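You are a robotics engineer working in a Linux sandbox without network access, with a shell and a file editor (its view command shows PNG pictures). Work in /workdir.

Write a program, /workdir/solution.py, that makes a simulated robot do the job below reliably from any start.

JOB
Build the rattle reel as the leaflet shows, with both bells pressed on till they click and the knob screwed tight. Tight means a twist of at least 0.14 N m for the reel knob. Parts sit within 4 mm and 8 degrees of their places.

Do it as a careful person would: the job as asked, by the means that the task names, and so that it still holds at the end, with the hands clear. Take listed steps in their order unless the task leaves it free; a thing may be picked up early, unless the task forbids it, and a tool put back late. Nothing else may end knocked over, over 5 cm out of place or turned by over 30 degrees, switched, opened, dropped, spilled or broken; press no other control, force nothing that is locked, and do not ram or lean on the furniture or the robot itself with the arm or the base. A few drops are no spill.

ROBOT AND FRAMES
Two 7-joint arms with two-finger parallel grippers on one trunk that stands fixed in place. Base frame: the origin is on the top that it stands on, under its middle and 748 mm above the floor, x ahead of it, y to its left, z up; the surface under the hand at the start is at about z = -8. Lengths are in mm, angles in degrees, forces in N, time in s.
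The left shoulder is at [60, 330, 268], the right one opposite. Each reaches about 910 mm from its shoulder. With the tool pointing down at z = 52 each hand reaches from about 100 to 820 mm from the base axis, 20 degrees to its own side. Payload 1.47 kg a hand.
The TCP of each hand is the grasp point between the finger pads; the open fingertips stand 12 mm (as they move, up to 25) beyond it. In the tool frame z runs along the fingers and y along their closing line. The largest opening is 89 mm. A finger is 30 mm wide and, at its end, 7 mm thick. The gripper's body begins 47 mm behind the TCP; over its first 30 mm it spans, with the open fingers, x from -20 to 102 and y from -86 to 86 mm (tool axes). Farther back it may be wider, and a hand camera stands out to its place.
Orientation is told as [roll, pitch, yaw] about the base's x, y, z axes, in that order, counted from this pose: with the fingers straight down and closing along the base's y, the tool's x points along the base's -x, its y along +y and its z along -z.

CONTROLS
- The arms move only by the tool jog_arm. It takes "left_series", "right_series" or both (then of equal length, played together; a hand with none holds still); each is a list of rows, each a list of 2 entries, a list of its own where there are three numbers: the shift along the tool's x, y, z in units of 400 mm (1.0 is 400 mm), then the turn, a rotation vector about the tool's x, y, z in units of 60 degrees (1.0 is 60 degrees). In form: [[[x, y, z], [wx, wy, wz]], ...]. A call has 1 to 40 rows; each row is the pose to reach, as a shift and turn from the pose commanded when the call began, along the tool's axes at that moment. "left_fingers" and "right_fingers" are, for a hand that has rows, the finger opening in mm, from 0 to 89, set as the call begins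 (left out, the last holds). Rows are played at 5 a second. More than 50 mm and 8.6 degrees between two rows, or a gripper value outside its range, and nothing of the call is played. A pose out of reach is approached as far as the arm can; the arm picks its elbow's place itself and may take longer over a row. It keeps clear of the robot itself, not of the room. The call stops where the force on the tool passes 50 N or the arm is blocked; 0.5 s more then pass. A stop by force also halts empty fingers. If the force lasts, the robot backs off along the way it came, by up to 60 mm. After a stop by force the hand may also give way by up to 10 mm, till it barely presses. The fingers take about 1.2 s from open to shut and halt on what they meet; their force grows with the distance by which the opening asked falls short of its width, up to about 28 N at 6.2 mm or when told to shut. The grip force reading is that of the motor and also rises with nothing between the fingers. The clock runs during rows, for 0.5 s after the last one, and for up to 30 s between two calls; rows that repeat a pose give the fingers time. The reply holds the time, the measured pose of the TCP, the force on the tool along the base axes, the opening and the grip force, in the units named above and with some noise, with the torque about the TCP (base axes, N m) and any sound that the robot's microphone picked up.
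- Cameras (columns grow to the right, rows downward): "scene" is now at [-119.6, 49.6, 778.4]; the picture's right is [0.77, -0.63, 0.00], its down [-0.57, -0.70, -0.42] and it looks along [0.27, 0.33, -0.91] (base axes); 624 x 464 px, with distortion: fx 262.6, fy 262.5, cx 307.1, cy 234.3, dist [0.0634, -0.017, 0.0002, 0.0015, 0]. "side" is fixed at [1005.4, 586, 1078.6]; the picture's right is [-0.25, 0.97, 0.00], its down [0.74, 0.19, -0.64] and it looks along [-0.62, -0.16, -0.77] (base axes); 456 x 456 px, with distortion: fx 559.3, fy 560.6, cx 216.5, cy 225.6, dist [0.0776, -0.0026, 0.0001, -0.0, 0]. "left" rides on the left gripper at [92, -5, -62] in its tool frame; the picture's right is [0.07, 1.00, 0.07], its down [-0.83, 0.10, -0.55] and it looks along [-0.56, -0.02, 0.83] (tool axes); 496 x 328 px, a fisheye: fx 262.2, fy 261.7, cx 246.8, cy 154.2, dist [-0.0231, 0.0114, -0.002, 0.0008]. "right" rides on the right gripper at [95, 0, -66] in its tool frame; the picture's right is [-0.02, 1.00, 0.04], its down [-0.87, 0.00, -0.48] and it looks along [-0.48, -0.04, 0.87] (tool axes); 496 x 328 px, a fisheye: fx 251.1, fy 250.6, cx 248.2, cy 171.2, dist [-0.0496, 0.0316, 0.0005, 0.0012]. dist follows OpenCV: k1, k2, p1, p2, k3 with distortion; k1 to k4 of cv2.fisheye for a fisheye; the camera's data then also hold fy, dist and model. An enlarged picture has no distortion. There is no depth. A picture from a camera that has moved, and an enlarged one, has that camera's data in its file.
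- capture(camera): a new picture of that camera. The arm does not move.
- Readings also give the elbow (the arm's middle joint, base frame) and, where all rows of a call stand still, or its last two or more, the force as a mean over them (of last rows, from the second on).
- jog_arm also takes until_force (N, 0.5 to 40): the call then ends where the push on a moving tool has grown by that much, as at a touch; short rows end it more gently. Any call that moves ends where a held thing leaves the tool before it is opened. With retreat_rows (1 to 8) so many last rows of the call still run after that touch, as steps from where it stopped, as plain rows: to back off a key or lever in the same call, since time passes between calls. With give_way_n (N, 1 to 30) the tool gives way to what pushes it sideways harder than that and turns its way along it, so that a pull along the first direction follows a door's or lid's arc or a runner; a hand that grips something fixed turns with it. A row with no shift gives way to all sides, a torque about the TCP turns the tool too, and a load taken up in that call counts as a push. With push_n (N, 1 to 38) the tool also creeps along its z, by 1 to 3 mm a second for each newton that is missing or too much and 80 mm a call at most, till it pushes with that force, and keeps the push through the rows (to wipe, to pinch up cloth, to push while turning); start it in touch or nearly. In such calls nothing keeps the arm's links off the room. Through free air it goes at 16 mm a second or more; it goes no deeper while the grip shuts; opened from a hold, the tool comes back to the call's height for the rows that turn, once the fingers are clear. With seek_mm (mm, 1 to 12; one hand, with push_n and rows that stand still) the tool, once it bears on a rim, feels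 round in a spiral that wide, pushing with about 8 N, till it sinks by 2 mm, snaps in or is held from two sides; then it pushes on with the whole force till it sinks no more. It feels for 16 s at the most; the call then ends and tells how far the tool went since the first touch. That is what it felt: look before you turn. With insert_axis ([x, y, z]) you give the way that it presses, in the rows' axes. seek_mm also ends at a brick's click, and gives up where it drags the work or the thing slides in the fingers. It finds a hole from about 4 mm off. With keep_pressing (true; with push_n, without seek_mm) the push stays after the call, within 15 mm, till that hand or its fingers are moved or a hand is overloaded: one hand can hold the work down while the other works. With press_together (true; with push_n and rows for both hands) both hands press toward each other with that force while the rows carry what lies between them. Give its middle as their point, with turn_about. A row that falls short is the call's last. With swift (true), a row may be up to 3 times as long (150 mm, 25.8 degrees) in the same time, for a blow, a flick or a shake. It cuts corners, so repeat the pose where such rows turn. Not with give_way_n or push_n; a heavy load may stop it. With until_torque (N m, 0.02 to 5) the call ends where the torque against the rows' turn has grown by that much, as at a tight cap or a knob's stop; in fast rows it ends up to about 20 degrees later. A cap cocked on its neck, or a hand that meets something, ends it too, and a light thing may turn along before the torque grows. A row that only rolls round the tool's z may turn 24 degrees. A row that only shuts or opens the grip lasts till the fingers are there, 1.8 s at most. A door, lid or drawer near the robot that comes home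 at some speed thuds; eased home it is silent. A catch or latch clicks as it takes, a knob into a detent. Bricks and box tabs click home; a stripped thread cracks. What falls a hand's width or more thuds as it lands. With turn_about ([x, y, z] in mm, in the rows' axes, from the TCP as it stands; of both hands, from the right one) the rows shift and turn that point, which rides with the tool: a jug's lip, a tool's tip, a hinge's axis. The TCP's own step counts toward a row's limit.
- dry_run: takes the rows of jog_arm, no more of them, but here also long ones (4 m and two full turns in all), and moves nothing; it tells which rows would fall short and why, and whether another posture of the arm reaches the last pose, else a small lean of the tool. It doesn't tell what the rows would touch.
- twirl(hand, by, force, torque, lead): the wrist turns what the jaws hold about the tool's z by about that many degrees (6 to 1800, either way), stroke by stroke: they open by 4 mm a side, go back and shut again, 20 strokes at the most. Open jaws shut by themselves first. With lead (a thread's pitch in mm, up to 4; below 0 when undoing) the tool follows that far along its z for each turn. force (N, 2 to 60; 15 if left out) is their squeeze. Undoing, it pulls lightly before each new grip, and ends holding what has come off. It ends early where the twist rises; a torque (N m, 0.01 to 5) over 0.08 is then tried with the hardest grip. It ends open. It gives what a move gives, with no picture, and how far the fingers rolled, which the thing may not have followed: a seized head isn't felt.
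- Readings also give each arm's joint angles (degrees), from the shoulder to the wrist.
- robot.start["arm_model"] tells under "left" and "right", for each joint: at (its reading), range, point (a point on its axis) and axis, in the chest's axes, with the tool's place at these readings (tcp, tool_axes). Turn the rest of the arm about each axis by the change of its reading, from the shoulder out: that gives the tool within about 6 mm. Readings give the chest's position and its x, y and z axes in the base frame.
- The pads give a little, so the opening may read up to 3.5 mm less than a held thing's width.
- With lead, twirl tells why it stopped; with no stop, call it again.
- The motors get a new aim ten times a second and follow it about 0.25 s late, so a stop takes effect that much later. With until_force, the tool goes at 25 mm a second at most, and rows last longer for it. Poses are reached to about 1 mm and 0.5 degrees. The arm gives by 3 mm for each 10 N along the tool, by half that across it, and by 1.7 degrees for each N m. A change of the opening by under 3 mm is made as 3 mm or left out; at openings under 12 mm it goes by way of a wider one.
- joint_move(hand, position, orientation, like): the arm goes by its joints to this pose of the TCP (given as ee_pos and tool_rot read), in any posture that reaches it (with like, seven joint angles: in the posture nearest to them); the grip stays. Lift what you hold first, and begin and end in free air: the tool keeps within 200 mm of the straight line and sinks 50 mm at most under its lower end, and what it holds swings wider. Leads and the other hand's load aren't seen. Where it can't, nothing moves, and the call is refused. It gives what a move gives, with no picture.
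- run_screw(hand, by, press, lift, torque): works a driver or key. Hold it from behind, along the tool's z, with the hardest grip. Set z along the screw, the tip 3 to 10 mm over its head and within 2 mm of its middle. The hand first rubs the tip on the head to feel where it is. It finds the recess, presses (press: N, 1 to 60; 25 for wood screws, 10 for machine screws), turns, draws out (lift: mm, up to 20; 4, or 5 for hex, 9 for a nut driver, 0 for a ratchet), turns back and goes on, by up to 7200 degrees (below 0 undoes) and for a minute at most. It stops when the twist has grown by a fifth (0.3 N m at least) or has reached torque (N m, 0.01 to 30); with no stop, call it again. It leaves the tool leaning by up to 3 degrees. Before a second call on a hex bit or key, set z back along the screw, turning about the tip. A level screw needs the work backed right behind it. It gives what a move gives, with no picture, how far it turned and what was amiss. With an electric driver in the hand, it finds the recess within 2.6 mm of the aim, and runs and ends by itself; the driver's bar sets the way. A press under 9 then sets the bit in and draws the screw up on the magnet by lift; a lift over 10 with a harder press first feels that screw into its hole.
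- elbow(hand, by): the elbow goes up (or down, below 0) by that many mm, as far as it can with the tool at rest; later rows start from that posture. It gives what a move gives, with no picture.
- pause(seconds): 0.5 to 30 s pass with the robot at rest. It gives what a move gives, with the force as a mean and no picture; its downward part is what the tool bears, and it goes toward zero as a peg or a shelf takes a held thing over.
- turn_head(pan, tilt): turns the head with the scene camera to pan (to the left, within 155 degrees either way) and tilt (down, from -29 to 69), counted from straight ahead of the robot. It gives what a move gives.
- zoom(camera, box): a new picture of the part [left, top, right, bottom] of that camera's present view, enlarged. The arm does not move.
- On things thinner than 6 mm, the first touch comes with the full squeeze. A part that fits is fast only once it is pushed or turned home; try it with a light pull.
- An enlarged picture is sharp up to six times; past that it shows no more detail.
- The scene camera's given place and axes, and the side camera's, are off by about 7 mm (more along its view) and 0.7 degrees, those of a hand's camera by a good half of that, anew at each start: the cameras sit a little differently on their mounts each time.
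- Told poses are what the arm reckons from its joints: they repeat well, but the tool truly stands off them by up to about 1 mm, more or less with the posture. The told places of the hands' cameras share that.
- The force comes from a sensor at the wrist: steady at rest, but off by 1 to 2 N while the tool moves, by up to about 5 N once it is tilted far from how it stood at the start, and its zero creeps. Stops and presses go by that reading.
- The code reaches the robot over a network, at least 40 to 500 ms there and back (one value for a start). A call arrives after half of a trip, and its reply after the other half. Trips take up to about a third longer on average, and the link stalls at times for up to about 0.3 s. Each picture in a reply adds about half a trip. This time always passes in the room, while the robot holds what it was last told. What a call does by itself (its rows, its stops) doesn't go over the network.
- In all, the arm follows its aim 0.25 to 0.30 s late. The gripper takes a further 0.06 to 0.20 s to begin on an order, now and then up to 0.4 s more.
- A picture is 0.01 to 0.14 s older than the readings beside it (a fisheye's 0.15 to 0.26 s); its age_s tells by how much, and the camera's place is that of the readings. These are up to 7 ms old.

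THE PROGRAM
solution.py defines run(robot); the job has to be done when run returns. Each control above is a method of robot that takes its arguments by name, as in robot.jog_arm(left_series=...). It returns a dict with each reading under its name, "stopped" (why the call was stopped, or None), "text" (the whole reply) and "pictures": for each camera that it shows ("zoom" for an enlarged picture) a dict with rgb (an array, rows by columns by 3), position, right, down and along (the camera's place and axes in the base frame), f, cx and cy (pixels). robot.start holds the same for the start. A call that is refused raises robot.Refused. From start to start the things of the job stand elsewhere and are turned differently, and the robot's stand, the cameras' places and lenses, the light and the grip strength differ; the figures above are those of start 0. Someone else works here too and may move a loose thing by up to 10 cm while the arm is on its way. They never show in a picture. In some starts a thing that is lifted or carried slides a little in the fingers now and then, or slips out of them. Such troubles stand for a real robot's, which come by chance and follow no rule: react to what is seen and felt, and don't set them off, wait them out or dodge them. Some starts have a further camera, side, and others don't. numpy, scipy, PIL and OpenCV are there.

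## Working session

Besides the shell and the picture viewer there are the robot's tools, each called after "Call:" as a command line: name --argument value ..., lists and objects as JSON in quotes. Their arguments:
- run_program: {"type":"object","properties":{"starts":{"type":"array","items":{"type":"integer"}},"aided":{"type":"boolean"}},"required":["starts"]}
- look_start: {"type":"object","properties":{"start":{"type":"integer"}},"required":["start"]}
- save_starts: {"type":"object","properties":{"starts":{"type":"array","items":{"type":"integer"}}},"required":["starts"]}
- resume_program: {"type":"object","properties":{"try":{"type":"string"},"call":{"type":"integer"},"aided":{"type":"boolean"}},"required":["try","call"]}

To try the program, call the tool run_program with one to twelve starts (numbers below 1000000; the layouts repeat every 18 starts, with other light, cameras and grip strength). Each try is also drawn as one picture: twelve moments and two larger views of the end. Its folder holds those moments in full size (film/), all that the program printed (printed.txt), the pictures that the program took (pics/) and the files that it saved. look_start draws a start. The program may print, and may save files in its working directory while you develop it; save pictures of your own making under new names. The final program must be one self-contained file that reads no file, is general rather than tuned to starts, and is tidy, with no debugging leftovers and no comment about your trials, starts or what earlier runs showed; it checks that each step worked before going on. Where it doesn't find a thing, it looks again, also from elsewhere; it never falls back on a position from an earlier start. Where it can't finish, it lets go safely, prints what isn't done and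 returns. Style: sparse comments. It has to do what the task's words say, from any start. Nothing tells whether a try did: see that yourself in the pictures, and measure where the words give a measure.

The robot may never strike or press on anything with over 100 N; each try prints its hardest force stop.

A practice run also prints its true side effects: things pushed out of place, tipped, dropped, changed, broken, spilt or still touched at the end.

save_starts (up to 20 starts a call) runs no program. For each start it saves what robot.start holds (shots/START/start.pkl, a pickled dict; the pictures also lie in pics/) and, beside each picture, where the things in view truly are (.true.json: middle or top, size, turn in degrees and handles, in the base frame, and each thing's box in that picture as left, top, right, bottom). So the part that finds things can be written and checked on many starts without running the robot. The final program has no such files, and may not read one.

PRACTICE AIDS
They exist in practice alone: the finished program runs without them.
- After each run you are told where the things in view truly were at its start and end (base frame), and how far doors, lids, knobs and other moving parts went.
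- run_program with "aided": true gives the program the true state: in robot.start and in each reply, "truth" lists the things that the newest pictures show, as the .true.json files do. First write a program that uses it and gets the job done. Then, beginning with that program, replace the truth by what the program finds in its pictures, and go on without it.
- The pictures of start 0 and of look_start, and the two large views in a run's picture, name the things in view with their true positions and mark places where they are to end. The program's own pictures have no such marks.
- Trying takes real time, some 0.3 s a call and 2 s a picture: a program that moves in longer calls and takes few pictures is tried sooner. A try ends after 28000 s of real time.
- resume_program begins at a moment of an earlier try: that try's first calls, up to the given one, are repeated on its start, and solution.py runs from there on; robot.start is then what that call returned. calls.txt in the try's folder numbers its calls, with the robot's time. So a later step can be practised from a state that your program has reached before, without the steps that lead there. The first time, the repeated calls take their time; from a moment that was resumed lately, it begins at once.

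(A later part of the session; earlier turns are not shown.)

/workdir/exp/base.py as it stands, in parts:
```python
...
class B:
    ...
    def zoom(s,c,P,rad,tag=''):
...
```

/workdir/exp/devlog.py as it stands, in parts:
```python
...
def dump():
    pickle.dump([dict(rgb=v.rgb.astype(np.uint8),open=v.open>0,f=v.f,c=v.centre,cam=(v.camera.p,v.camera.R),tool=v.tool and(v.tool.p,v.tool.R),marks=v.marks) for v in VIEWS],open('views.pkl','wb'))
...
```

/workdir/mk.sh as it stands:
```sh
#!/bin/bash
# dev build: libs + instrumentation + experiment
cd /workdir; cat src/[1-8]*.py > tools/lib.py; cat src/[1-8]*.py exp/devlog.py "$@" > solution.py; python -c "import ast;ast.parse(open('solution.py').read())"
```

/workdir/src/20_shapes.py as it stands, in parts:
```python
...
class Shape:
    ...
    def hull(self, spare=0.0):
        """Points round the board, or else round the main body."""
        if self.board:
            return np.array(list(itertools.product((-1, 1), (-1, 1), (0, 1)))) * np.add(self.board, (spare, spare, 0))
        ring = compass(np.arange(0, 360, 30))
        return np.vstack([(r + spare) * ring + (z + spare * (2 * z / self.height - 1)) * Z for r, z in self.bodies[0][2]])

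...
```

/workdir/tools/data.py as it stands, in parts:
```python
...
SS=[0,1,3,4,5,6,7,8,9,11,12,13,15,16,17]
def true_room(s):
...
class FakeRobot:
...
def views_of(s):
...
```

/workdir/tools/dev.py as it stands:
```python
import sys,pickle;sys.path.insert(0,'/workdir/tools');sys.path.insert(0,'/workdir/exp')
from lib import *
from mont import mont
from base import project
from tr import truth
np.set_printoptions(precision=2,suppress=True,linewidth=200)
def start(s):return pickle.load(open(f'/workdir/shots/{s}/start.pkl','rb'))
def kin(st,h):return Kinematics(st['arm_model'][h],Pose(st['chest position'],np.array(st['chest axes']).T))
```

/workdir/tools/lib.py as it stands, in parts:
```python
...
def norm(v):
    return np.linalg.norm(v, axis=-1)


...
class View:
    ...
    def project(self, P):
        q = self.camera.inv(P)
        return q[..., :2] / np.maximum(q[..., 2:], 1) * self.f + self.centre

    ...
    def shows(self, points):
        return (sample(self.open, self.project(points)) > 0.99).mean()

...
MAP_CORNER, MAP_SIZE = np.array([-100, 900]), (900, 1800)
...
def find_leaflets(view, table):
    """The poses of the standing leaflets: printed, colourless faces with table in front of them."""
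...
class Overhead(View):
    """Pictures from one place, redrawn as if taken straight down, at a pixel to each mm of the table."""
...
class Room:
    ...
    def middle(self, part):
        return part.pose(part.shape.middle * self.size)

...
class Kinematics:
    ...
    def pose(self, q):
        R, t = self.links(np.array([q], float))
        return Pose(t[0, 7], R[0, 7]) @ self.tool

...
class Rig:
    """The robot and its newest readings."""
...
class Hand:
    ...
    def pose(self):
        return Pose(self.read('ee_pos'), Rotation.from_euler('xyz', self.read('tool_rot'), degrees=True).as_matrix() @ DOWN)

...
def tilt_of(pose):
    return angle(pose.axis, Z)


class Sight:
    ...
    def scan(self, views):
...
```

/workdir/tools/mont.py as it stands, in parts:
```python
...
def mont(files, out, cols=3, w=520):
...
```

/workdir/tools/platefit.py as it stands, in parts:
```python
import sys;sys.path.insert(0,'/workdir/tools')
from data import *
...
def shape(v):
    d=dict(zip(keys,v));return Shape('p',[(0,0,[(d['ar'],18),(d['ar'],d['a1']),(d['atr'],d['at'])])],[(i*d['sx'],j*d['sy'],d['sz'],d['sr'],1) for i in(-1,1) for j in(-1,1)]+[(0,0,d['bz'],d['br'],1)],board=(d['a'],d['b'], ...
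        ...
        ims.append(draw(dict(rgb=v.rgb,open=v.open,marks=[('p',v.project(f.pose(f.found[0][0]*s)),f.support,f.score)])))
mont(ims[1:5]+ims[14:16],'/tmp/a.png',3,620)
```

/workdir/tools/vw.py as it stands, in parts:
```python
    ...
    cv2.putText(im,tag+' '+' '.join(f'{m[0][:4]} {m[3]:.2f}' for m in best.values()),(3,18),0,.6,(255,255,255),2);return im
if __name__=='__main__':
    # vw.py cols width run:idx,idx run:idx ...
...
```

Call:
resume_program --try "008_start2" --call 300 --aided true

```text
start 2: the program ran to its end; ended at 613 s after 65 calls; force stops 0; side effects: reel nut is still touched; picture: runs/011_start2/film.png
truly, at the start (base frame, mm): reel wall plate middle [276.0, -40.0, 58.0], turned -94.0 degrees; axle spacer middle [183.0, 120.0, 3.0], turned -139.0 degrees; pegged disc middle [407.0, 141.0, 11.0], turned -38.0 degrees; reel rung middle [310.0, -320.0, 26.0], turned 119.0 degrees; reel rung middle [139.0, -50.0, 26.0], turned 1.0 degrees; reel rung middle [474.0, -63.0, 26.0], turned 3.0 degrees; reel rung middle [419.0, -91.0, 26.0], turned 100.0 degrees; cover disc middle [227.0, 214.0, 9.0], turned -74.0 degrees; sleigh bell middle [453.0, -288.0, 6.0], turned 141.0 degrees; sleigh bell middle [293.0, -174.0, 6.0], turned -44.0 degrees; reel knob middle [432.0, 35.0, 6.0], turned -133.0 degrees; reel leaflet middle [624.0, -135.0, 119.0], turned -87.0 degrees; decoy wing middle [325.0, -520.0, 7.0], turned -127.0 degrees; decoy back middle [461.0, -547.0, 19.0], turned -132.0 degrees; decoy wing middle [239.0, -502.0, 7.0], turned -116.0 degrees
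truly, at the end (base frame, mm): reel wall plate middle [277.0, -43.0, 58.0], turned -94.0 degrees; pegged disc middle [276.0, -43.0, 42.0], turned -101.0 degrees; reel rung middle [315.0, -50.0, 67.0], turned -175.0 degrees; reel rung middle [238.0, -36.0, 67.0], turned 35.0 degrees; reel rung middle [269.0, -81.0, 67.0], turned -12.0 degrees; reel rung middle [283.0, -4.0, 67.0], turned 126.0 degrees; cover disc middle [276.0, -43.0, 99.0], turned -10.0 degrees; reel knob middle [277.0, -43.0, 126.0], turned 84.0 degrees; reel leaflet middle [624.0, -135.0, 119.0], turned -87.0 degrees; mailer right wall top middle [55.0, 761.0, -3.0], turned to -0.0 degrees (shut 90.0, open 0.0); mailer right inner wall middle [56.0, 730.0, -3.0], turned to -0.0 degrees (shut 90.0, open 0.0); mailer right outer wall middle [54.0, 793.0, -3.0], turned to -0.0 degrees (shut 90.0, open 0.0); mailer right front ear middle [-26.0, 800.0, -3.0], turned to -0.0 degrees (shut 90.0, open 0.0); label feeder middle [107.0, 584.0, 33.0], turned -70.0 degrees; mailer right back ear middle [132.0, 807.0, -3.0], turned to 0.0 degrees (shut 90.0, open 0.0); mailer middle [49.0, 916.0, -3.0], turned -88.0 degrees
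truly, parts that move: mailer right wall top turns from 90 (shut) to 0 (open) degrees: -0 at the start, -0 to -0 on the way, -0 at the end; mailer right inner wall turns from 90 (shut) to 0 (open) degrees: -0 at the start, -0 to -0 on the way, -0 at the end; mailer right outer wall turns from 90 (shut) to 0 (open) degrees: -0 at the start, -0 to -0 on the way, -0 at the end; mailer right front ear turns from 90 (shut) to 0 (open) degrees: -0 at the start, -0 to -0 on the way, -0 at the end; mailer right back ear turns from 90 (shut) to 0 (open) degrees: 0 at the start, 0 to 0 on the way, 0 at the end; mailer front wall turns from 90 (shut) to 0 (open) degrees: 0 at the start, 0 to 0 on the way, 0 at the end
  [('plate', [277.0, -44.0, 58.0], -94.0, 0), (' knob', [277.0, -44.0, 127.0], -5.0, 0)]
roll 582.1 [276.8, -43.1, 146.9] [0.1, 0.1, -108.9] F [1.2, 0.7, 3.3] T [-0.11, -0.16, 0.04] 30.4 -23.2 []
roll 584.4 [277.3, -43.5, 146.7] [0.1, 0.0, -168.9] F [-0.1, -2.5, 7.0] T [-0.1, -0.14, 0.05] 30.4 34.4 []
    [('plate', [277.0, -44.0, 58.0], -94.0, 0), (' knob', [277.0, -44.0, 127.0], -125.0, 0)]
roll 587.0 [276.8, -44.2, 146.8] [0.1, 0.1, 131.0] F [0.7, -3.4, 5.5] T [-0.08, 0.03, 0.06] 30.4 92.2 []
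roll 589.4 [276.3, -44.0, 146.5] [0.1, 0.1, 71.2] F [-3.0, -5.0, 9.2] T [-0.02, 0.04, 0.04] 30.4 148.1 []
    [('plate', [277.0, -43.0, 58.0], -94.0, 0), (' knob', [277.0, -43.0, 126.0], 115.0, 0)]
unload 591.0 [275.7, -43.7, 146.7] [0.1, 0.0, 71.5] F [0.6, 0.1, 0.5] T [0.02, 0.01, -0.01] 30.4 147.8 []
regrip 598.2 [275.6, -43.6, 146.8] [0.1, 0.2, 11.2] F [0.0, 0.5, 0.3] T [0.02, -0.01, 0.02] 30.4 -139.0 []
roll 599.8 [275.7, -43.5, 146.8] [0.1, 0.2, 7.4] F [-1.7, -1.6, 4.8] T [-0.04, 0.01, 0.05] 30.4 -135.4 []
    [('plate', [276.0, -43.0, 58.0], -94.0, 0), (' knob', [276.0, -43.0, 126.0], 112.0, 0)]
roll 601.6 [275.7, -43.4, 146.8] [0.0, 0.2, 3.2] F [-2.2, -2.2, 7.0] T [-0.07, 0.08, 0.05] 30.4 -131.3 []
    [('plate', [276.0, -43.0, 58.0], -94.0, 0), (' knob', [276.0, -43.0, 126.0], 108.0, 0)]
roll 603.6 [275.8, -43.3, 146.8] [0.0, 0.2, -0.3] F [-2.4, -2.4, 7.0] T [-0.05, 0.05, 0.04] 30.4 -127.9 []
    [('plate', [277.0, -43.0, 58.0], -94.0, 0), (' knob', [277.0, -43.0, 126.0], 104.0, 0)]
roll 605.5 [275.9, -43.2, 146.7] [0.0, 0.2, -4.4] F [-3.3, -3.4, 9.5] T [-0.07, 0.05, 0.04] 30.4 -123.8 []
    [('plate', [277.0, -43.0, 58.0], -94.0, 0), (' knob', [277.0, -43.0, 126.0], 100.0, 0)]
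roll 607.3 [276.0, -43.3, 146.6] [0.0, 0.2, -8.6] F [-2.6, -2.2, 7.1] T [-0.07, 0.05, 0.05] 30.4 -119.9 []
    [('plate', [277.0, -43.0, 58.0], -94.0, 0), (' knob', [277.0, -43.0, 126.0], 96.0, 0)]
roll 609.1 [276.1, -43.2, 146.6] [0.0, 0.1, -12.4] F [-2.6, -2.2, 6.9] T [-0.07, 0.04, 0.04] 30.4 -116.1 []
    [('plate', [277.0, -43.0, 58.0], -94.0, 0), (' knob', [277.0, -43.0, 126.0], 92.0, 0)]
roll 611.0 [276.1, -43.1, 146.6] [0.0, 0.1, -16.5] F [-3.0, -3.3, 9.4] T [-0.08, 0.08, 0.04] 30.4 -112.2 []
    [('plate', [277.0, -43.0, 58.0], -94.0, 0), (' knob', [277.0, -43.0, 126.0], 88.0, 0)]
roll 612.8 [276.2, -43.1, 146.6] [0.1, 0.1, -20.4] F [-2.1, 0.4, 6.0] T [-0.09, 0.03, 0.05] 30.4 -108.5 []
    [('plate', [277.0, -43.0, 58.0], -94.0, 0), (' knob', [277.0, -43.0, 126.0], 84.0, 0)]
```

```bash
cd /workdir && head -42 runs/011_start2/printed.txt | sed 's/\.0//g; s/, /,/g' | cut -c1-170
```

```text
start 512.3 [275.2,-43.3,152.4] [0.3,-0.1,11.6] F [-1.7,-0.3,1.1] T [-03,-09,02] 30.4 -139.4 ['stopped in row 4 (right hand): the force on the tool changed by as much as 
    [('plate',[276,-43,58],-94,0),(' knob',[277,-43,131],-124,0)]
roll 515.4 [276.5,-43.3,152.3] [0.3,0,-48.6] F [1,-0.4,4.4] T [-05,-05,04] 30.4 -81.3 []
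    [('plate',[278,-44,58],-94,0),(' knob',[278,-44,130],176,0)]
roll 518 [277.5,-43.2,152.2] [0.1,0.2,-108.5] F [2.1,1.4,3.7] T [-0.12,-0.23,05] 30.4 -23.7 []
roll 520.4 [278,-44,152] [0.1,0.1,-168.7] F [2.8,-1.4,6.1] T [-0.31,-0.16,04] 30.4 33.9 []
    [('plate',[277,-44,58],-94,0),(' knob',[277,-44,130],56,0)]
roll 523 [277.2,-44.7,151.5] [0.1,0.1,131.2] F [0,-3.7,8.2] T [-0.3,0.13,06] 30.4 90.8 []
roll 525.4 [276,-44.6,151.4] [0.2,0,71.1] F [-1.4,-3.3,7] T [-0.17,04,05] 30.4 146.3 []
    [('plate',[277,-43,58],-94,0),(' knob',[277,-43,129],-64,0)]
unload 527 [276,-44.4,151.4] [0.1,-0.1,71.3] F [0.2,-2.6,1] T [-0.15,-02,-01] 30.4 146.2 []
regrip 534.5 [276,-43.4,151] [0.2,0.1,11.5] F [0,0.9,0.4] T [02,01,01] 30.4 -139.6 []
roll 536.8 [276.3,-43.1,150.8] [0.3,0.2,-48.6] F [-0.8,1.7,3.9] T [-03,05,05] 30.4 -81.5 []
    [('plate',[277,-43,58],-94,0),(' knob',[277,-43,129],-124,0)]
roll 539.5 [276.9,-42.9,150.7] [0.1,0.3,-108.8] F [0.1,0.7,5.9] T [-0.1,-0.22,05] 30.4 -23.6 []
roll 541.8 [277.3,-43.3,150.5] [0,0.1,-168.9] F [0.6,-1.4,6.6] T [-0.32,-0.15,04] 30.4 34.1 []
    [('plate',[277,-43,58],-94,0),(' knob',[277,-43,129],116,0)]
roll 544.4 [277,-43.8,150.1] [0,0.1,131.3] F [-0.2,-2.3,7.7] T [-08,04,05] 30.4 90.7 []
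roll 546.8 [276.5,-44,149.9] [0,0,71] F [0.9,-0.8,4.9] T [0,04,05] 30.4 147.6 []
    [('plate',[277,-43,58],-94,0),(' knob',[277,-43,128],-4,0)]
unload 548.4 [276.5,-44,149.9] [0,0,71.1] F [2.3,0,2.6] T [01,-01,0] 30.4 147.6 []
regrip 555.6 [275.9,-43.4,149.5] [0.1,0.1,11.5] F [-0.2,0,0] T [-04,-03,02] 30.4 -139.3 []
roll 558 [276.2,-43,149.3] [0.1,0.1,-48.9] F [-1.1,1.6,4.1] T [-04,0.1,05] 30.4 -80.9 []
    [('plate',[277,-43,58],-94,0),(' knob',[277,-43,128],-64,0)]
roll 560.6 [276.6,-42.8,148.9] [0.1,0.2,-108.9] F [1.3,1.6,3.5] T [-09,01,06] 30.4 -23 []
roll 563 [277,-43.2,148.7] [0,0.1,-169.1] F [0,-1.1,6.9] T [-0.26,03,05] 30.4 34.6 []
    [('plate',[277,-43,58],-94,0),(' knob',[277,-43,128],175,0)]
roll 565.6 [277,-44,148.4] [0,0.1,131.1] F [0.1,-1.9,7.4] T [-06,04,05] 30.4 91.4 []
roll 568 [276.2,-43.9,148.1] [-0.1,0,71] F [-0.4,-1.9,7.4] T [-02,05,05] 30.4 147.3 []
    [('plate',[277,-43,58],-94,0),(' knob',[277,-43,127],55,0)]
unload 569.6 [276.3,-43.9,148.1] [0,0,71] F [-1,-0.1,3.2] T [02,02,02] 30.4 147.3 []
regrip 577.1 [275.9,-44.1,147.4] [0.2,0.1,11.4] F [0,0.5,0.7] T [-01,-01,02] 30.4 -139.4 []
roll 579.4 [276.2,-43.2,147.5] [0.2,0,-48.9] F [-1.6,-1.6,5.2] T [-03,03,04] 30.4 -80.9 []
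    [('plate',[277,-44,58],-94,0),(' knob',[277,-44,127],-5,0)]
roll 582.1 [276.8,-43.1,146.9] [0.1,0.1,-108.9] F [1.2,0.7,3.3] T [-0.11,-0.16,04] 30.4 -23.2 []
roll 584.4 [277.3,-43.5,146.7] [0.1,0,-168.9] F [-0.1,-2.5,7] T [-0.1,-0.14,05] 30.4 34.4 []
    [('plate',[277,-44,58],-94,0),(' knob',[277,-44,127],-125,0)]
roll 587 [276.8,-44.2,146.8] [0.1,0.1,131] F [0.7,-3.4,5.5] T [-08,03,06] 30.4 92.2 []
roll 589.4 [276.3,-44,146.5] [0.1,0.1,71.2] F [-3,-5,9.2] T [-02,04,04] 30.4 148.1 []
    [('plate',[277,-43,58],-94,0),(' knob',[277,-43,126],115,0)]
unload 591 [275.7,-43.7,146.7] [0.1,0,71.5] F [0.6,0.1,0.5] T [02,01,-01] 30.4 147.8 []
regrip 598.2 [275.6,-43.6,146.8] [0.1,0.2,11.2] F [0,0.5,0.3] T [02,-01,02] 30.4 -139 []
```

```bash
cd /workdir && tail -3 runs/011_start2/calls.txt | cut -c1-150; cat > solution.py <<'EOF'
import numpy as np
OUT=open('out.txt','w')
def run(robot):
    def show(tag,r):
        extra=[l for l in r['text'].split('\n') if not l.startswith(('t:','left','right','chest','head'))]
        print(tag,r['right_ee_pos'],r['right_tool_rot'][2],'F',r['right_wrist_force'],'T',r['right_torque'],r['right_joint angles'][6],[e[:120] for e in extra],file=OUT,flush=True)
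    def tr():
        r=robot.capture(camera='right')
        print('   ',[(t['name'][-5:],t['centre'],t['yaw'],t['tilt']) for t in r['truth'] if t['name'] in('reel knob','reel wall plate','cover disc')],file=OUT,flush=True)
    r=robot.start
    def roll(a,dz=0,n=None,**k):
        n=n or int(abs(a)/20)+1
        rows=[[[0,0,dz*i/n/400],[0,0,a*i/n/60]] for i in list(range(1,n+1))+[n,n]]
        return robot.jog_arm(right_series=rows,**k)
    for s in range(5):
        while r['right_joint angles'][6]<110:
            f=r['right_wrist_force'][2]
            r=roll(60,np.clip((10-f)/3.3,-1,2),n=12,until_torque=0.07);show('roll',r)
            if r['stopped']:break
        tr()
        if r['stopped']:break
        r=roll(0,-np.clip(r['right_wrist_force'][2]/3.3,0,3))
        r=roll(0,right_fingers=42);r=roll(-280,n=13);r=roll(0,right_fingers=0);show('regrip',r)
    for i in range(30):
        f=r['right_wrist_force'][2]
        r=roll(4,np.clip(((10 if i<15 else 25)-f)/3.3,-1,2),n=2);show('roll',r)
        if i%3==2:tr()
EOF
```

```text
363 611.2 s capture
364 612.8 s jog_arm
365 613.1 s capture
```

Call:
resume_program --try "011_start2" --call 364 --aided true

```text
start 2: the program ran to its end; ended at 745 s after 71 calls; force stops 0; side effects: reel nut is still touched; picture: runs/012_start2/film.png
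truly, at the start (base frame, mm): reel wall plate middle [276.0, -40.0, 58.0], turned -94.0 degrees; axle spacer middle [183.0, 120.0, 3.0], turned -139.0 degrees; pegged disc middle [407.0, 141.0, 11.0], turned -38.0 degrees; reel rung middle [310.0, -320.0, 26.0], turned 119.0 degrees; reel rung middle [139.0, -50.0, 26.0], turned 1.0 degrees; reel rung middle [474.0, -63.0, 26.0], turned 3.0 degrees; reel rung middle [419.0, -91.0, 26.0], turned 100.0 degrees; cover disc middle [227.0, 214.0, 9.0], turned -74.0 degrees; sleigh bell middle [453.0, -288.0, 6.0], turned 141.0 degrees; sleigh bell middle [293.0, -174.0, 6.0], turned -44.0 degrees; reel knob middle [432.0, 35.0, 6.0], turned -133.0 degrees; reel leaflet middle [624.0, -135.0, 119.0], turned -87.0 degrees; decoy wing middle [325.0, -520.0, 7.0], turned -127.0 degrees; decoy back middle [461.0, -547.0, 19.0], turned -132.0 degrees; decoy wing middle [239.0, -502.0, 7.0], turned -116.0 degrees
truly, at the end (base frame, mm): reel wall plate middle [277.0, -40.0, 58.0], turned -122.0 degrees; pegged disc middle [277.0, -40.0, 42.0], turned -122.0 degrees; reel rung middle [311.0, -61.0, 67.0], turned 163.0 degrees; reel rung middle [244.0, -19.0, 67.0], turned 14.0 degrees; reel rung middle [257.0, -73.0, 67.0], turned -33.0 degrees; reel rung middle [298.0, -6.0, 67.0], turned 104.0 degrees; cover disc middle [277.0, -40.0, 99.0], turned -32.0 degrees; reel knob middle [277.0, -40.0, 123.0], turned -127.0 degrees; reel leaflet middle [624.0, -135.0, 119.0], turned -87.0 degrees; mailer right wall top middle [55.0, 761.0, -3.0], turned to -0.0 degrees (shut 90.0, open 0.0); mailer right inner wall middle [56.0, 730.0, -3.0], turned to -0.0 degrees (shut 90.0, open 0.0); mailer right outer wall middle [54.0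, 793.0, -3.0], turned to -0.0 degrees (shut 90.0, open 0.0); mailer right front ear middle [-26.0, 800.0, -3.0], turned to -0.0 degrees (shut 90.0, open 0.0); label feeder middle [107.0, 584.0, 33.0], turned -70.0 degrees; mailer right back ear middle [132.0, 807.0, -3.0], turned to 0.0 degrees (shut 90.0, open 0.0); mailer middle [49.0, 916.0, -3.0], turned -88.0 degrees
truly, parts that move: mailer right wall top turns from 90 (shut) to 0 (open) degrees: -0 at the start, -0 to -0 on the way, -0 at the end; mailer right inner wall turns from 90 (shut) to 0 (open) degrees: -0 at the start, -0 to -0 on the way, -0 at the end; mailer right outer wall turns from 90 (shut) to 0 (open) degrees: -0 at the start, -0 to -0 on the way, -0 at the end; mailer right front ear turns from 90 (shut) to 0 (open) degrees: -0 at the start, -0 to -0 on the way, -0 at the end; mailer right back ear turns from 90 (shut) to 0 (open) degrees: 0 at the start, 0 to 0 on the way, 0 at the end; mailer front wall turns from 90 (shut) to 0 (open) degrees: 0 at the start, 0 to 0 on the way, 0 at the end
```

```bash
cd /workdir && tail -48 runs/012_start2/out.txt | sed 's/\.0\b//g; s/, /,/g' | cut -c1-220
```

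```text
roll [277.4,-43.4,141.6] -120.6 F [0.4,-1.9,6.9] T [-0.05,0.02,0.05] -11.2 []
roll [277.7,-43.9,141.4] 179.2 F [1.6,-2.4,8] T [-0.1,-0.16,0.05] 46.7 []
roll [277.2,-44.1,141.1] 119.5 F [-0.9,-5.1,10.6] T [-0.08,0.04,0.04] 104.2 []
roll [276.4,-43.8,140.9] 59.6 F [-1.3,-2.6,9.7] T [-0.06,0.03,0.04] 160.5 []
    [('plate',[277,-43,58],-95,0),(' disc',[276,-43,99],-11,0),(' knob',[277,-43,123],-36,0)]
regrip [276.2,-43.2,140.4] -20.7 F [0.1,0.3,0.3] T [-0.01,-0.01,0.03] -107.8 []
roll [276.2,-43.3,140.3] -62.2 F [0,0.7,0.8] T [0,-0.02,-0.07] -67.7 ['stopped in row 10 (right hand): the torque grew by the amount asked; the commanded pose is now the measured one']
    [('plate',[277,-43,58],-95,0),(' disc',[276,-43,99],-11,0),(' knob',[277,-43,123],-77,0)]
roll [276.3,-43.2,140.3] -65.9 F [-1.1,-2,4.8] T [-0.03,0,0.14] -64.1 []
roll [276.5,-43.1,140.4] -69.8 F [-2.1,-4,9.3] T [-0.08,0.1,0.19] -60.4 []
roll [276.6,-43,140.3] -73.7 F [-2.4,-4,9.3] T [-0.07,0.07,0.21] -56.5 []
    [('plate',[277,-43,58],-95,0),(' disc',[276,-43,99],-11,0),(' knob',[277,-43,123],-89,0)]
roll [276.7,-42.8,140.3] -77.5 F [-2.5,-3.9,9.2] T [-0.08,0.06,0.24] -52.9 []
roll [276.8,-42.7,140.3] -81.7 F [-2.1,-4.1,9.5] T [-0.09,0.09,0.26] -48.7 []
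roll [277.1,-42.5,140] -85.3 F [-1.3,-1.4,8.2] T [-0.1,0.07,0.5] -45.3 []
    [('plate',[277,-43,58],-95,0),(' disc',[277,-43,99],-11,0),(' knob',[277,-43,123],-100,0)]
roll [277.3,-41.2,140.1] -89 F [-1.7,-1.2,9.2] T [0,-0.11,0.5] -41.5 []
roll [277.2,-40.9,140] -92.8 F [-0.2,-0.2,8.5] T [-0.01,-0.04,0.55] -37.9 []
roll [277.2,-41.2,140] -97.2 F [-0.4,-0.6,8.8] T [0.02,-0.07,0.57] -33.6 []
    [('plate',[277,-41,58],-104,0),(' disc',[277,-41,99],-18,0),(' knob',[277,-41,123],-109,0)]
roll [277.4,-40.8,139.9] -100.8 F [-0.3,0.5,9.9] T [0.03,-0.05,0.64] -30.2 []
roll [277.8,-41.3,139.8] -104.9 F [-0.1,0.1,9.8] T [0.01,-0.01,0.61] -26.2 []
roll [278,-40.7,139.8] -108.9 F [-0.3,-0.6,10.7] T [-0.08,-0.06,0.61] -22.5 []
    [('plate',[278,-41,58],-113,0),(' disc',[278,-41,99],-25,0),(' knob',[278,-41,123],-119,0)]
roll [277.5,-41.2,139.7] -112.8 F [-0.3,-0.8,8.8] T [-0.01,-0.04,0.55] -18.6 []
roll [277.5,-40.9,139.5] -116.7 F [-0.7,-1,10.6] T [-0.06,-0.05,0.59] -14.8 []
roll [277.5,-41.2,139.4] -121 F [-0.2,-0.2,8.5] T [-0.01,-0.05,0.56] -10.8 []
    [('plate',[277,-41,58],-121,0),(' disc',[277,-41,99],-31,0),(' knob',[277,-41,123],-126,0)]
roll [277.7,-40.9,138.7] -125.3 F [-1.7,-0.1,12.6] T [-0.12,-0.06,0.44] -6.4 []
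roll [277.9,-40.9,138.2] -129.3 F [-1.9,-0.5,13.9] T [-0.06,-0.04,0.43] -3 []
roll [278.1,-40.5,137.7] -133.4 F [-1.1,-2.3,18] T [-0.05,-0.05,0.33] 1.6 []
    [('plate',[277,-41,58],-121,0),(' disc',[277,-41,99],-31,0),(' knob',[277,-41,123],-126,0)]
roll [278.7,-40.5,136.7] -137.5 F [-1.6,-2.9,19.6] T [-0.08,0,0.24] 5.8 []
roll [279.2,-39.8,136.1] -141.3 F [-2.4,-4.2,22.2] T [-0.12,0,0.39] 9.5 []
roll [279.5,-39.9,135.7] -144.9 F [0.4,-4.6,21.6] T [-0.13,0.01,0.59] 13 []
    [('plate',[278,-41,58],-121,0),(' disc',[277,-41,99],-31,0),(' knob',[278,-41,123],-126,0)]
roll [279.7,-39.8,134.8] -149.3 F [-1,-2.5,21.2] T [-0.12,-0.02,0.51] 16.9 []
roll [279.9,-40.1,133.7] -153.2 F [-1.1,-3,22.4] T [-0.14,0.01,0.42] 20.7 []
roll [280.1,-40,132.9] -157.4 F [0.9,-3.1,21.7] T [-0.13,-0.05,0.38] 24.6 []
    [('plate',[278,-41,58],-121,0),(' disc',[277,-41,99],-32,0),(' knob',[278,-41,123],-126,0)]
roll [280.2,-40.1,131.9] -161.7 F [1.2,-4.5,21.7] T [-0.18,0.05,0.32] 29 []
roll [280.7,-40.2,130.9] -165.8 F [1.1,-4.8,21.9] T [-0.13,0.05,0.27] 33.1 []
roll [280.8,-40.2,130.1] -169.7 F [1.1,-4.8,22.3] T [-0.14,0.04,0.28] 36.6 []
    [('plate',[277,-41,58],-122,0),(' disc',[277,-41,99],-32,0),(' knob',[277,-41,123],-126,0)]
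roll [280.9,-40.1,129.5] -173.3 F [3.7,-5.1,20.7] T [-0.09,0.03,0.54] 40.5 []
roll [280.7,-40.3,128.5] -177.2 F [3.1,-5.8,22.7] T [-0.11,0.02,0.54] 44.1 []
roll [280.8,-40.6,127.3] 178.7 F [1.2,-5.1,22] T [-0.13,0,0.44] 47.9 []
    [('plate',[277,-40,58],-122,0),(' disc',[277,-40,99],-32,0),(' knob',[277,-40,123],-127,0)]
```

```bash
cd /workdir
grep -n -i -B3 -A8 'press from' runs/008_start2/out.txt | cut -c1-330
```

```text
31-[186] load v 25 shift [0.08 0.06 3.3 ] turn [-0.05 -1.36 -0.  ] score 0.46 open 20.4
32-[190] load v 26 shift [-2.08  0.1   6.12] turn [-0.01 -0.16 -0.  ] score 0.63 open 20.4
33-[190] reel v 27 [276.6 -42.7  -3.7] yaw -94.4 tilt 0.1 ['[276.1 -42.1  26.8] yaw -99.8 tilt 0.1'] [0.57, 0.62, 0.62, 0.62, 0.52]
34:[198] press from [ 0.01 -0.28  8.56] call 111 [ 45.  -7.   4. 153.   0.  34. 103.]
35-[198] slide from [ 0.01 -0.28  4.56] call 111 [ 45.  -7.   4. 153.   0.  34. 103.]
36-[200] slide done [-0.19 -0.38 -1.14] F [ 0.3 -0.3  0.8] call 112
37-[203]   #113 jog_arm {'push_n': 38} heard: snap [298.7, -64.9, 61.1] F [-4.1, -8.6, 39.2] T [-0.11, 0.35, 0.26]
38-[203] press done [ 4.21  3.52 -8.84] F [-4.1 -8.6 39.2] call 113
39-[209] reel v 28 [276.  -43.1  -3. ] yaw -93.8 tilt 0.1 ['[275.1 -42.8  28.1] yaw -99.3 tilt 0.1'] [0.62, 0.63, 0.63, 0.52, 0.51]
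40-[213] inspect v 29 bell [ 462.4 -296.5    7.9] yaw -39.5 tilt 94.0 moved [-0.6 -0.3  0.4] [0.69, 0.68, 0.16, 0.23]
41-[213] PICK bell right cost 4.7 lean -36 [  5.  -9.  12. 156. -69.  29. -63.] call 119
42-[221] inspect v 30 bell [ 463.7 -297.4    7.9] yaw -41.0 tilt 94.0 moved [ 1.6 -0.6  0. ] [0.47, 0.46, 0.4, 0.3]
--
47-[262] load v 34 shift [-0.88 -0.09  4.88] turn [-0.12 -1.89 -0.02] score 0.61 open 20.4
48-[268] load v 35 shift [-1.27 -0.04  5.44] turn [-0.04 -1.   -0.  ] score 0.60 open 20.4
49-[268] reel v 36 [274.  -41.4  -4.4] yaw -93.7 tilt 0.1 ['[273.3 -41.1  26.2] yaw -99.3 tilt 0.1'] [0.7, 0.57, 0.57, 0.51, 0.47]
50:[273] press from [-0.04 -0.22  8.87] call 154 [ 56.  -3.   2. 149.   0.  34. -68.]
51-[273] slide from [-0.04 -0.22  4.87] call 154 [ 56.  -3.   2. 149.   0.  34. -68.]
52-[275] slide done [-0.14  0.08 -0.73] F [ 0.1 -0.4  0.8] call 155
53-[279]   #156 jog_arm {'push_n': 38} heard: snap [257.2, -10.1, 61.0] F [-4.9, -7.4, 38.3] T [-0.41, 0.14, -0.23]
54-[279] press done [ 2.86  4.78 -8.33] F [-4.9 -7.4 38.3] call 156
55-[285] reel v 37 [273.9 -42.3  -4.7] yaw -93.8 tilt 0.0 ['[273.9 -43.   26.1] yaw -99.2 tilt 0.2'] [0.68, 0.59, 0.59, 0.59, 0.43]
56-[285] PICK rung right cost 1.9 lean 0 [ 33.  12.  -0. 121.   0.  48. -15.] call 160
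57-[292] inspect v 38 rung [474.5 -62.9  -3.4] yaw 0.0 tilt 0.0 moved [ 0.6  0.  -0.3] [0.63, 0.26, 0.15, 0.14]
58-[301] load v 39 shift [-0.96  0.03  1.98] turn [ 0.07  3.38 -0.02] score 0.31 open 18.3
```

```bash
cd /workdir && cat > solution.py <<'EOF'
import numpy as np
OUT=open('out.txt','w')
def run(robot):
    def show(tag,r):
        extra=[l for l in r['text'].split('\n') if not l.startswith(('t:','left','right','chest','head'))]
        print(tag,r['right_ee_pos'],'F',r['right_wrist_force'],'T',r['right_torque'],r['right_opening'],r['right_gripper_force'],[e[:60] for e in extra],r.get('heard'),file=OUT,flush=True)
    def tr():
        r=robot.zoom(camera='right',box=[190,170,310,290])
        print('   ',[(t['name'][-5:],t['centre'],t['yaw'],t['tilt'],t['foot_top_z']) for t in r['truth'] if t['name'] in('sleigh bell','pegged disc')],file=OUT,flush=True)
    r=robot.start
    def go(dz,n=None,**k):
        n=n or int(abs(dz)/10)+1
        rows=[[[0,0,dz*i/n/400],[0,0,0]] for i in list(range(1,n+1))+[n,n]]
        r=robot.jog_arm(right_series=rows,**k);show(f'go {dz}',r);return r
    tr()
    while r['right_wrist_force'][2]<4:r=go(1)
    tr()
    go(0,right_fingers=29);tr();go(-30);go(0,right_fingers=0);tr()
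    r=go(20,n=14,until_force=3)
    for i in range(16):
        r=go(1.2)
        if r.get('heard'):tr()
        if r['right_wrist_force'][2]>40:break
    tr();go(-20);tr()
EOF
```

```text
(no output)
```

Call:
resume_program --try "008_start2" --call 112 --aided true

```text
start 2: the program ran to its end; ended at 238 s after 31 calls; force stops 0; side effects: the hand isn't clear of reel plate; picture: runs/013_start2/film.png
truly, at the start (base frame, mm): reel wall plate middle [276.0, -40.0, 58.0], turned -94.0 degrees; axle spacer middle [183.0, 120.0, 3.0], turned -139.0 degrees; pegged disc middle [407.0, 141.0, 11.0], turned -38.0 degrees; reel rung middle [310.0, -320.0, 26.0], turned 119.0 degrees; reel rung middle [139.0, -50.0, 26.0], turned 1.0 degrees; reel rung middle [474.0, -63.0, 26.0], turned 3.0 degrees; reel rung middle [419.0, -91.0, 26.0], turned 100.0 degrees; cover disc middle [227.0, 214.0, 9.0], turned -74.0 degrees; sleigh bell middle [453.0, -288.0, 6.0], turned 141.0 degrees; sleigh bell middle [293.0, -174.0, 6.0], turned -44.0 degrees; reel knob middle [432.0, 35.0, 6.0], turned -133.0 degrees; reel leaflet middle [624.0, -135.0, 119.0], turned -87.0 degrees; decoy wing middle [325.0, -520.0, 7.0], turned -127.0 degrees; decoy back middle [461.0, -547.0, 19.0], turned -132.0 degrees; decoy wing middle [239.0, -502.0, 7.0], turned -116.0 degrees
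truly, at the end (base frame, mm): reel wall plate middle [275.0, -40.0, 58.0], turned -94.0 degrees; axle spacer middle [274.0, -39.0, 20.0], turned -179.0 degrees; pegged disc middle [274.0, -39.0, 42.0], turned -96.0 degrees; reel rung middle [310.0, -320.0, 26.0], turned 119.0 degrees; reel rung middle [139.0, -50.0, 26.0], turned 1.0 degrees; reel rung middle [474.0, -63.0, 26.0], turned 3.0 degrees; reel rung middle [419.0, -91.0, 26.0], turned 100.0 degrees; cover disc middle [227.0, 214.0, 9.0], turned -74.0 degrees; sleigh bell middle [453.0, -288.0, 6.0], turned 141.0 degrees; sleigh bell middle [295.0, -65.0, 50.0], turned -111.0 degrees; reel knob middle [432.0, 35.0, 6.0], turned -133.0 degrees; reel leaflet middle [624.0, -135.0, 119.0], turned -87.0 degrees; mailer right wall top middle [55.0, 761.0, -3.0], turned to -0.0 degrees (shut 90.0, open 0.0); mailer right inner wall middle [56.0, 730.0, -3.0], turned to -0.0 degrees (shut 90.0, open 0.0); mailer right outer wall middle [54.0, 793.0, -3.0], turned to -0.0 degrees (shut 90.0, open 0.0); label feeder middle [107.0, 584.0, 33.0], turned -70.0 degrees
truly, parts that move: mailer right wall top turns from 90 (shut) to 0 (open) degrees: -0 at the start, -0 to -0 on the way, -0 at the end; mailer right inner wall turns from 90 (shut) to 0 (open) degrees: -0 at the start, -0 to -0 on the way, -0 at the end; mailer right outer wall turns from 90 (shut) to 0 (open) degrees: -0 at the start, -0 to -0 on the way, -0 at the end; mailer right lid wing turns from 90 (shut) to 0 (open) degrees: 0 at the start, 0 to 0 on the way, 0 at the end
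```

```bash
cd /workdir && cat runs/013_start2/out.txt | sed 's/\.0\b//g; s/, /,/g' | cut -c1-200; ls runs/013_start2/pics | grep png | tail -8
```

```text
    [(' disc',[275,-41,42],-100,1,[26,58]),(' bell',[453,-288,6],141,94,[-5,17]),(' bell',[294,-67,51],-100,1,[38,64])]
go 1 [294.6,-68.5,72.3] F [0.5,-1,1.6] T [-0.01,-0.02,0.01] 20.4 27.6 [] None
go 1 [294.6,-68.7,71.8] F [0.7,-1.4,2.2] T [0.01,-0.04,0.02] 20.4 28.4 [] None
go 1 [295.2,-68.2,71.5] F [0.8,-1.5,4.5] T [0.02,0.01,0.02] 20.4 27.7 [] None
    [(' disc',[276,-41,42],-98,4,[23,62]),(' bell',[453,-288,6],141,94,[-5,17]),(' bell',[295,-67,50],-100,1,[37,63])]
go 0 [295.1,-68.3,71.8] F [0,-0.5,-0.2] T [0.05,0,0.02] 29.3 0.2 [] None
    [(' disc',[275,-41,42],-98,0,[27,57]),(' bell',[453,-288,6],141,94,[-5,17]),(' bell',[294,-67,52],-100,0,[38,65])]
go -30 [294.1,-68.8,99.6] F [-0.1,-0.2,-0.1] T [0.02,-0.01,0.01] 29.3 0.1 [] None
go 0 [294.2,-68.7,99.5] F [0.1,-0.2,-0.2] T [0.03,0.02,0.01] 0 21.7 [] None
    [(' disc',[275,-41,42],-98,0,[27,57]),(' bell',[453,-288,6],141,94,[-5,17]),(' bell',[294,-67,52],-100,0,[38,65])]
go 20 [295.1,-68.8,87.9] F [0.2,-0.7,1.3] T [0.01,-0.03,0.03] 0 21.6 ['stopped in row 11 (right hand): the force on the tool change'] None
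go 1.2 [294.3,-68.7,87.8] F [0.8,-1,2.6] T [0,-0.03,0.02] 0 22.1 [] None
go 1.2 [294.8,-68.6,87.7] F [0.9,-1.6,3.9] T [0,-0.03,0.01] 0 22.7 [] None
go 1.2 [295,-68.3,87.4] F [1.4,-2.4,6.1] T [0,-0.05,0.02] 0 21.9 [] None
go 1.2 [295.4,-68.4,86.5] F [0.9,-1.7,6.9] T [0.02,-0.04,0.01] 0 21.7 [] None
go 1.2 [296,-67.3,86.5] F [0.9,-2.3,9.4] T [0.01,-0.03,0.01] 0 22.2 [] None
go 1.2 [296,-67.5,86.4] F [0.9,-1.9,11.5] T [0.04,-0.03,0.01] 0 22.2 [] None
go 1.2 [296.9,-67.8,85.9] F [2.5,-4.8,13.6] T [-0.05,-0.06,0.04] 0 21.8 ['heard: snap'] snap
    [(' disc',[275,-41,42],-94,4,[22,62]),(' bell',[453,-288,6],141,94,[-5,17]),(' bell',[297,-65,48],-100,2,[35,62])]
go 1.2 [297.1,-67.6,85.8] F [2.4,-4.5,14] T [-0.03,-0.05,0.03] 0 22.1 [] None
go 1.2 [298.1,-66.9,85.5] F [1.9,-5.2,18.2] T [-0.03,-0.04,0.04] 0 22.2 [] None
go 1.2 [298.4,-66.1,85.4] F [2.3,-4.6,19.5] T [-0.02,-0.02,0.04] 0 21.5 [] None
go 1.2 [298.6,-65.9,85.3] F [1.5,-3.8,21.4] T [-0.01,0,0.04] 0 22 [] None
go 1.2 [299.2,-65.3,85.5] F [1.1,-4.2,23.1] T [-0.01,-0.02,0.04] 0 21.7 [] None
go 1.2 [299.4,-65,85.5] F [1.8,-4,24.7] T [0.01,-0.01,0.04] 0 21.7 [] None
go 1.2 [299.8,-64.6,85.5] F [1.5,-4.4,26.6] T [0.03,-0.03,0.04] 0 21.8 [] None
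go 1.2 [300.1,-64.1,85.4] F [1.8,-4.2,30.2] T [0,-0.02,0.03] 0 21.8 [] None
go 1.2 [300.8,-63.2,85.3] F [1.5,-4.6,32.1] T [0,-0.01,0.04] 0 22.2 [] None
    [(' disc',[275,-40,42],-84,4,[22,63]),(' bell',[453,-288,6],141,94,[-5,17]),(' bell',[301,-61,48],-100,3,[34,62])]
go -20 [294.2,-68.7,88.5] F [-0.1,-0.4,0.2] T [0.05,-0.01,0.02] 0 21.4 [] None
    [(' disc',[274,-39,42],-96,0,[27,57]),(' bell',[453,-288,6],141,94,[-5,17]),(' bell',[295,-65,50],-111,0,[37,63])]
139_zoom.png
143_zoom.png
145_zoom.png
149_zoom.png
159_zoom.png
170_zoom.png
172_zoom.png
```

```bash
cd /workdir
cat > tools/det.py <<'EOF'
import sys;sys.path.insert(0,'/workdir/tools')
from data import *
import time
def run(s,groups=(0,),draw=False):
    T=true_room(s);G=views_of(s);out=[]
    leaf=find_leaflets(G[0][0],-5)
    for g in groups:
        if g>=len(G):continue
        rig=Rig(FakeRobot(start(s)));sg=Sight(rig);rig.room.leaflets=leaf
        if g:rig.room.size=T.size;rig.room.table=T.table;sg.growth=0
        keep=[];_o=Overhead.__init__
        def oi(self,*a):_o(self,*a);self.open0=self.open.copy();keep.append(self)
        Overhead.__init__=oi;t=time.time();sg.scan(G[g]);t=time.time()-t;Overhead.__init__=_o
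        A=keep[0];A.open=A.open0;res=[];left=list(T.parts)
        for p in rig.room.parts:
            m=rig.room.middle(p);q=min(T.parts,key=lambda q:norm((T.middle(q)-m)[:2]));d=norm((T.middle(q)-m)[:2])
            ok=d<32 and q.shape is p.shape and abs(tilt_of(q.pose)-tilt_of(p.pose))<30
            if ok and q in left:left.remove(q)
            res.append((p,ok,q.shape.name if d<32 else '',m))
        miss=[q for q in left if A.shows(q.pose(q.shape.hull(12)))==1]
        out.append((g,A,res,miss,t,sg,T))
    return out
if __name__=='__main__':
    groups=eval(sys.argv[1]);ims=[];crops=[]
    for s in eval(sys.argv[2]) if len(sys.argv)>2 else SS:
        for g,A,res,miss,t,sg,T in run(s,groups):
            print(s,g,'%.0fs'%t,'ok',' '.join(f'{p.shape.name[:2]}{p.merit*100:.0f}' for p,ok,n,m in res if ok),'| FALSE',' '.join(f'{p.shape.name[:2]}{"_" if tilt_of(p.pose)>45 else ""}{p.merit*100:.0f}{"="+n[:2] if n else ""}' for p,ok,n,m in res if not ok),'| MISS',' '.join(q.shape.name[:2] for q in miss),flush=True)
            im=np.uint8(A.rgb*(.5+.5*A.open[...,None]))[:,:,::-1].copy()
            for p,ok,n,m in res:
                uv=np.int32(A.project(m));cv2.circle(im,uv,26,(0,255,0) if ok else(0,0,255),2);cv2.putText(im,p.shape.name[:2],uv+[24,0],0,.8,(255,255,255),2)
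            for q in miss:cv2.circle(im,np.int32(A.project(T.middle(q))),30,(255,0,0),3)
            cl=cv2.resize(np.uint8(sg.cells>.25),MAP_SIZE,interpolation=0)>0;im[cl]=im[cl]//2+np.uint8([127,0,127])
            ims.append(np.rot90(im).copy())
    pickle.dump(ims,open('/tmp/det.pkl','wb'));mont(ims[:4],'/tmp/a.png',2,900)
EOF
./mk.sh; python tools/det.py '(0,)' '[0,3,5,17]'
```

```text
0 0 10s ok ru77 ru81 ru77 kn79 ru82 be63 | FALSE be55=be be_50 be_56 be50 | MISS be
3 0 9s ok wa81 pe80 co75 ru74 ru82 ru76 ru80 kn81 sp77 be61 | FALSE be53 be55 be57 be_51 be_53 be55=be be_54 | MISS 
5 0 10s ok wa84 co87 pe80 sp87 ru79 ru85 ru75 ru83 kn86 | FALSE sp_52 be_55 be59=be be59=be | MISS be be
17 0 11s ok wa78 co79 pe76 sp83 kn71 ru69 ru72 ru66 ru74 be57 be55 | FALSE be_56 sp_51 be_57 be_57 be_60 be_55 be_56 be_56 | MISS 
```

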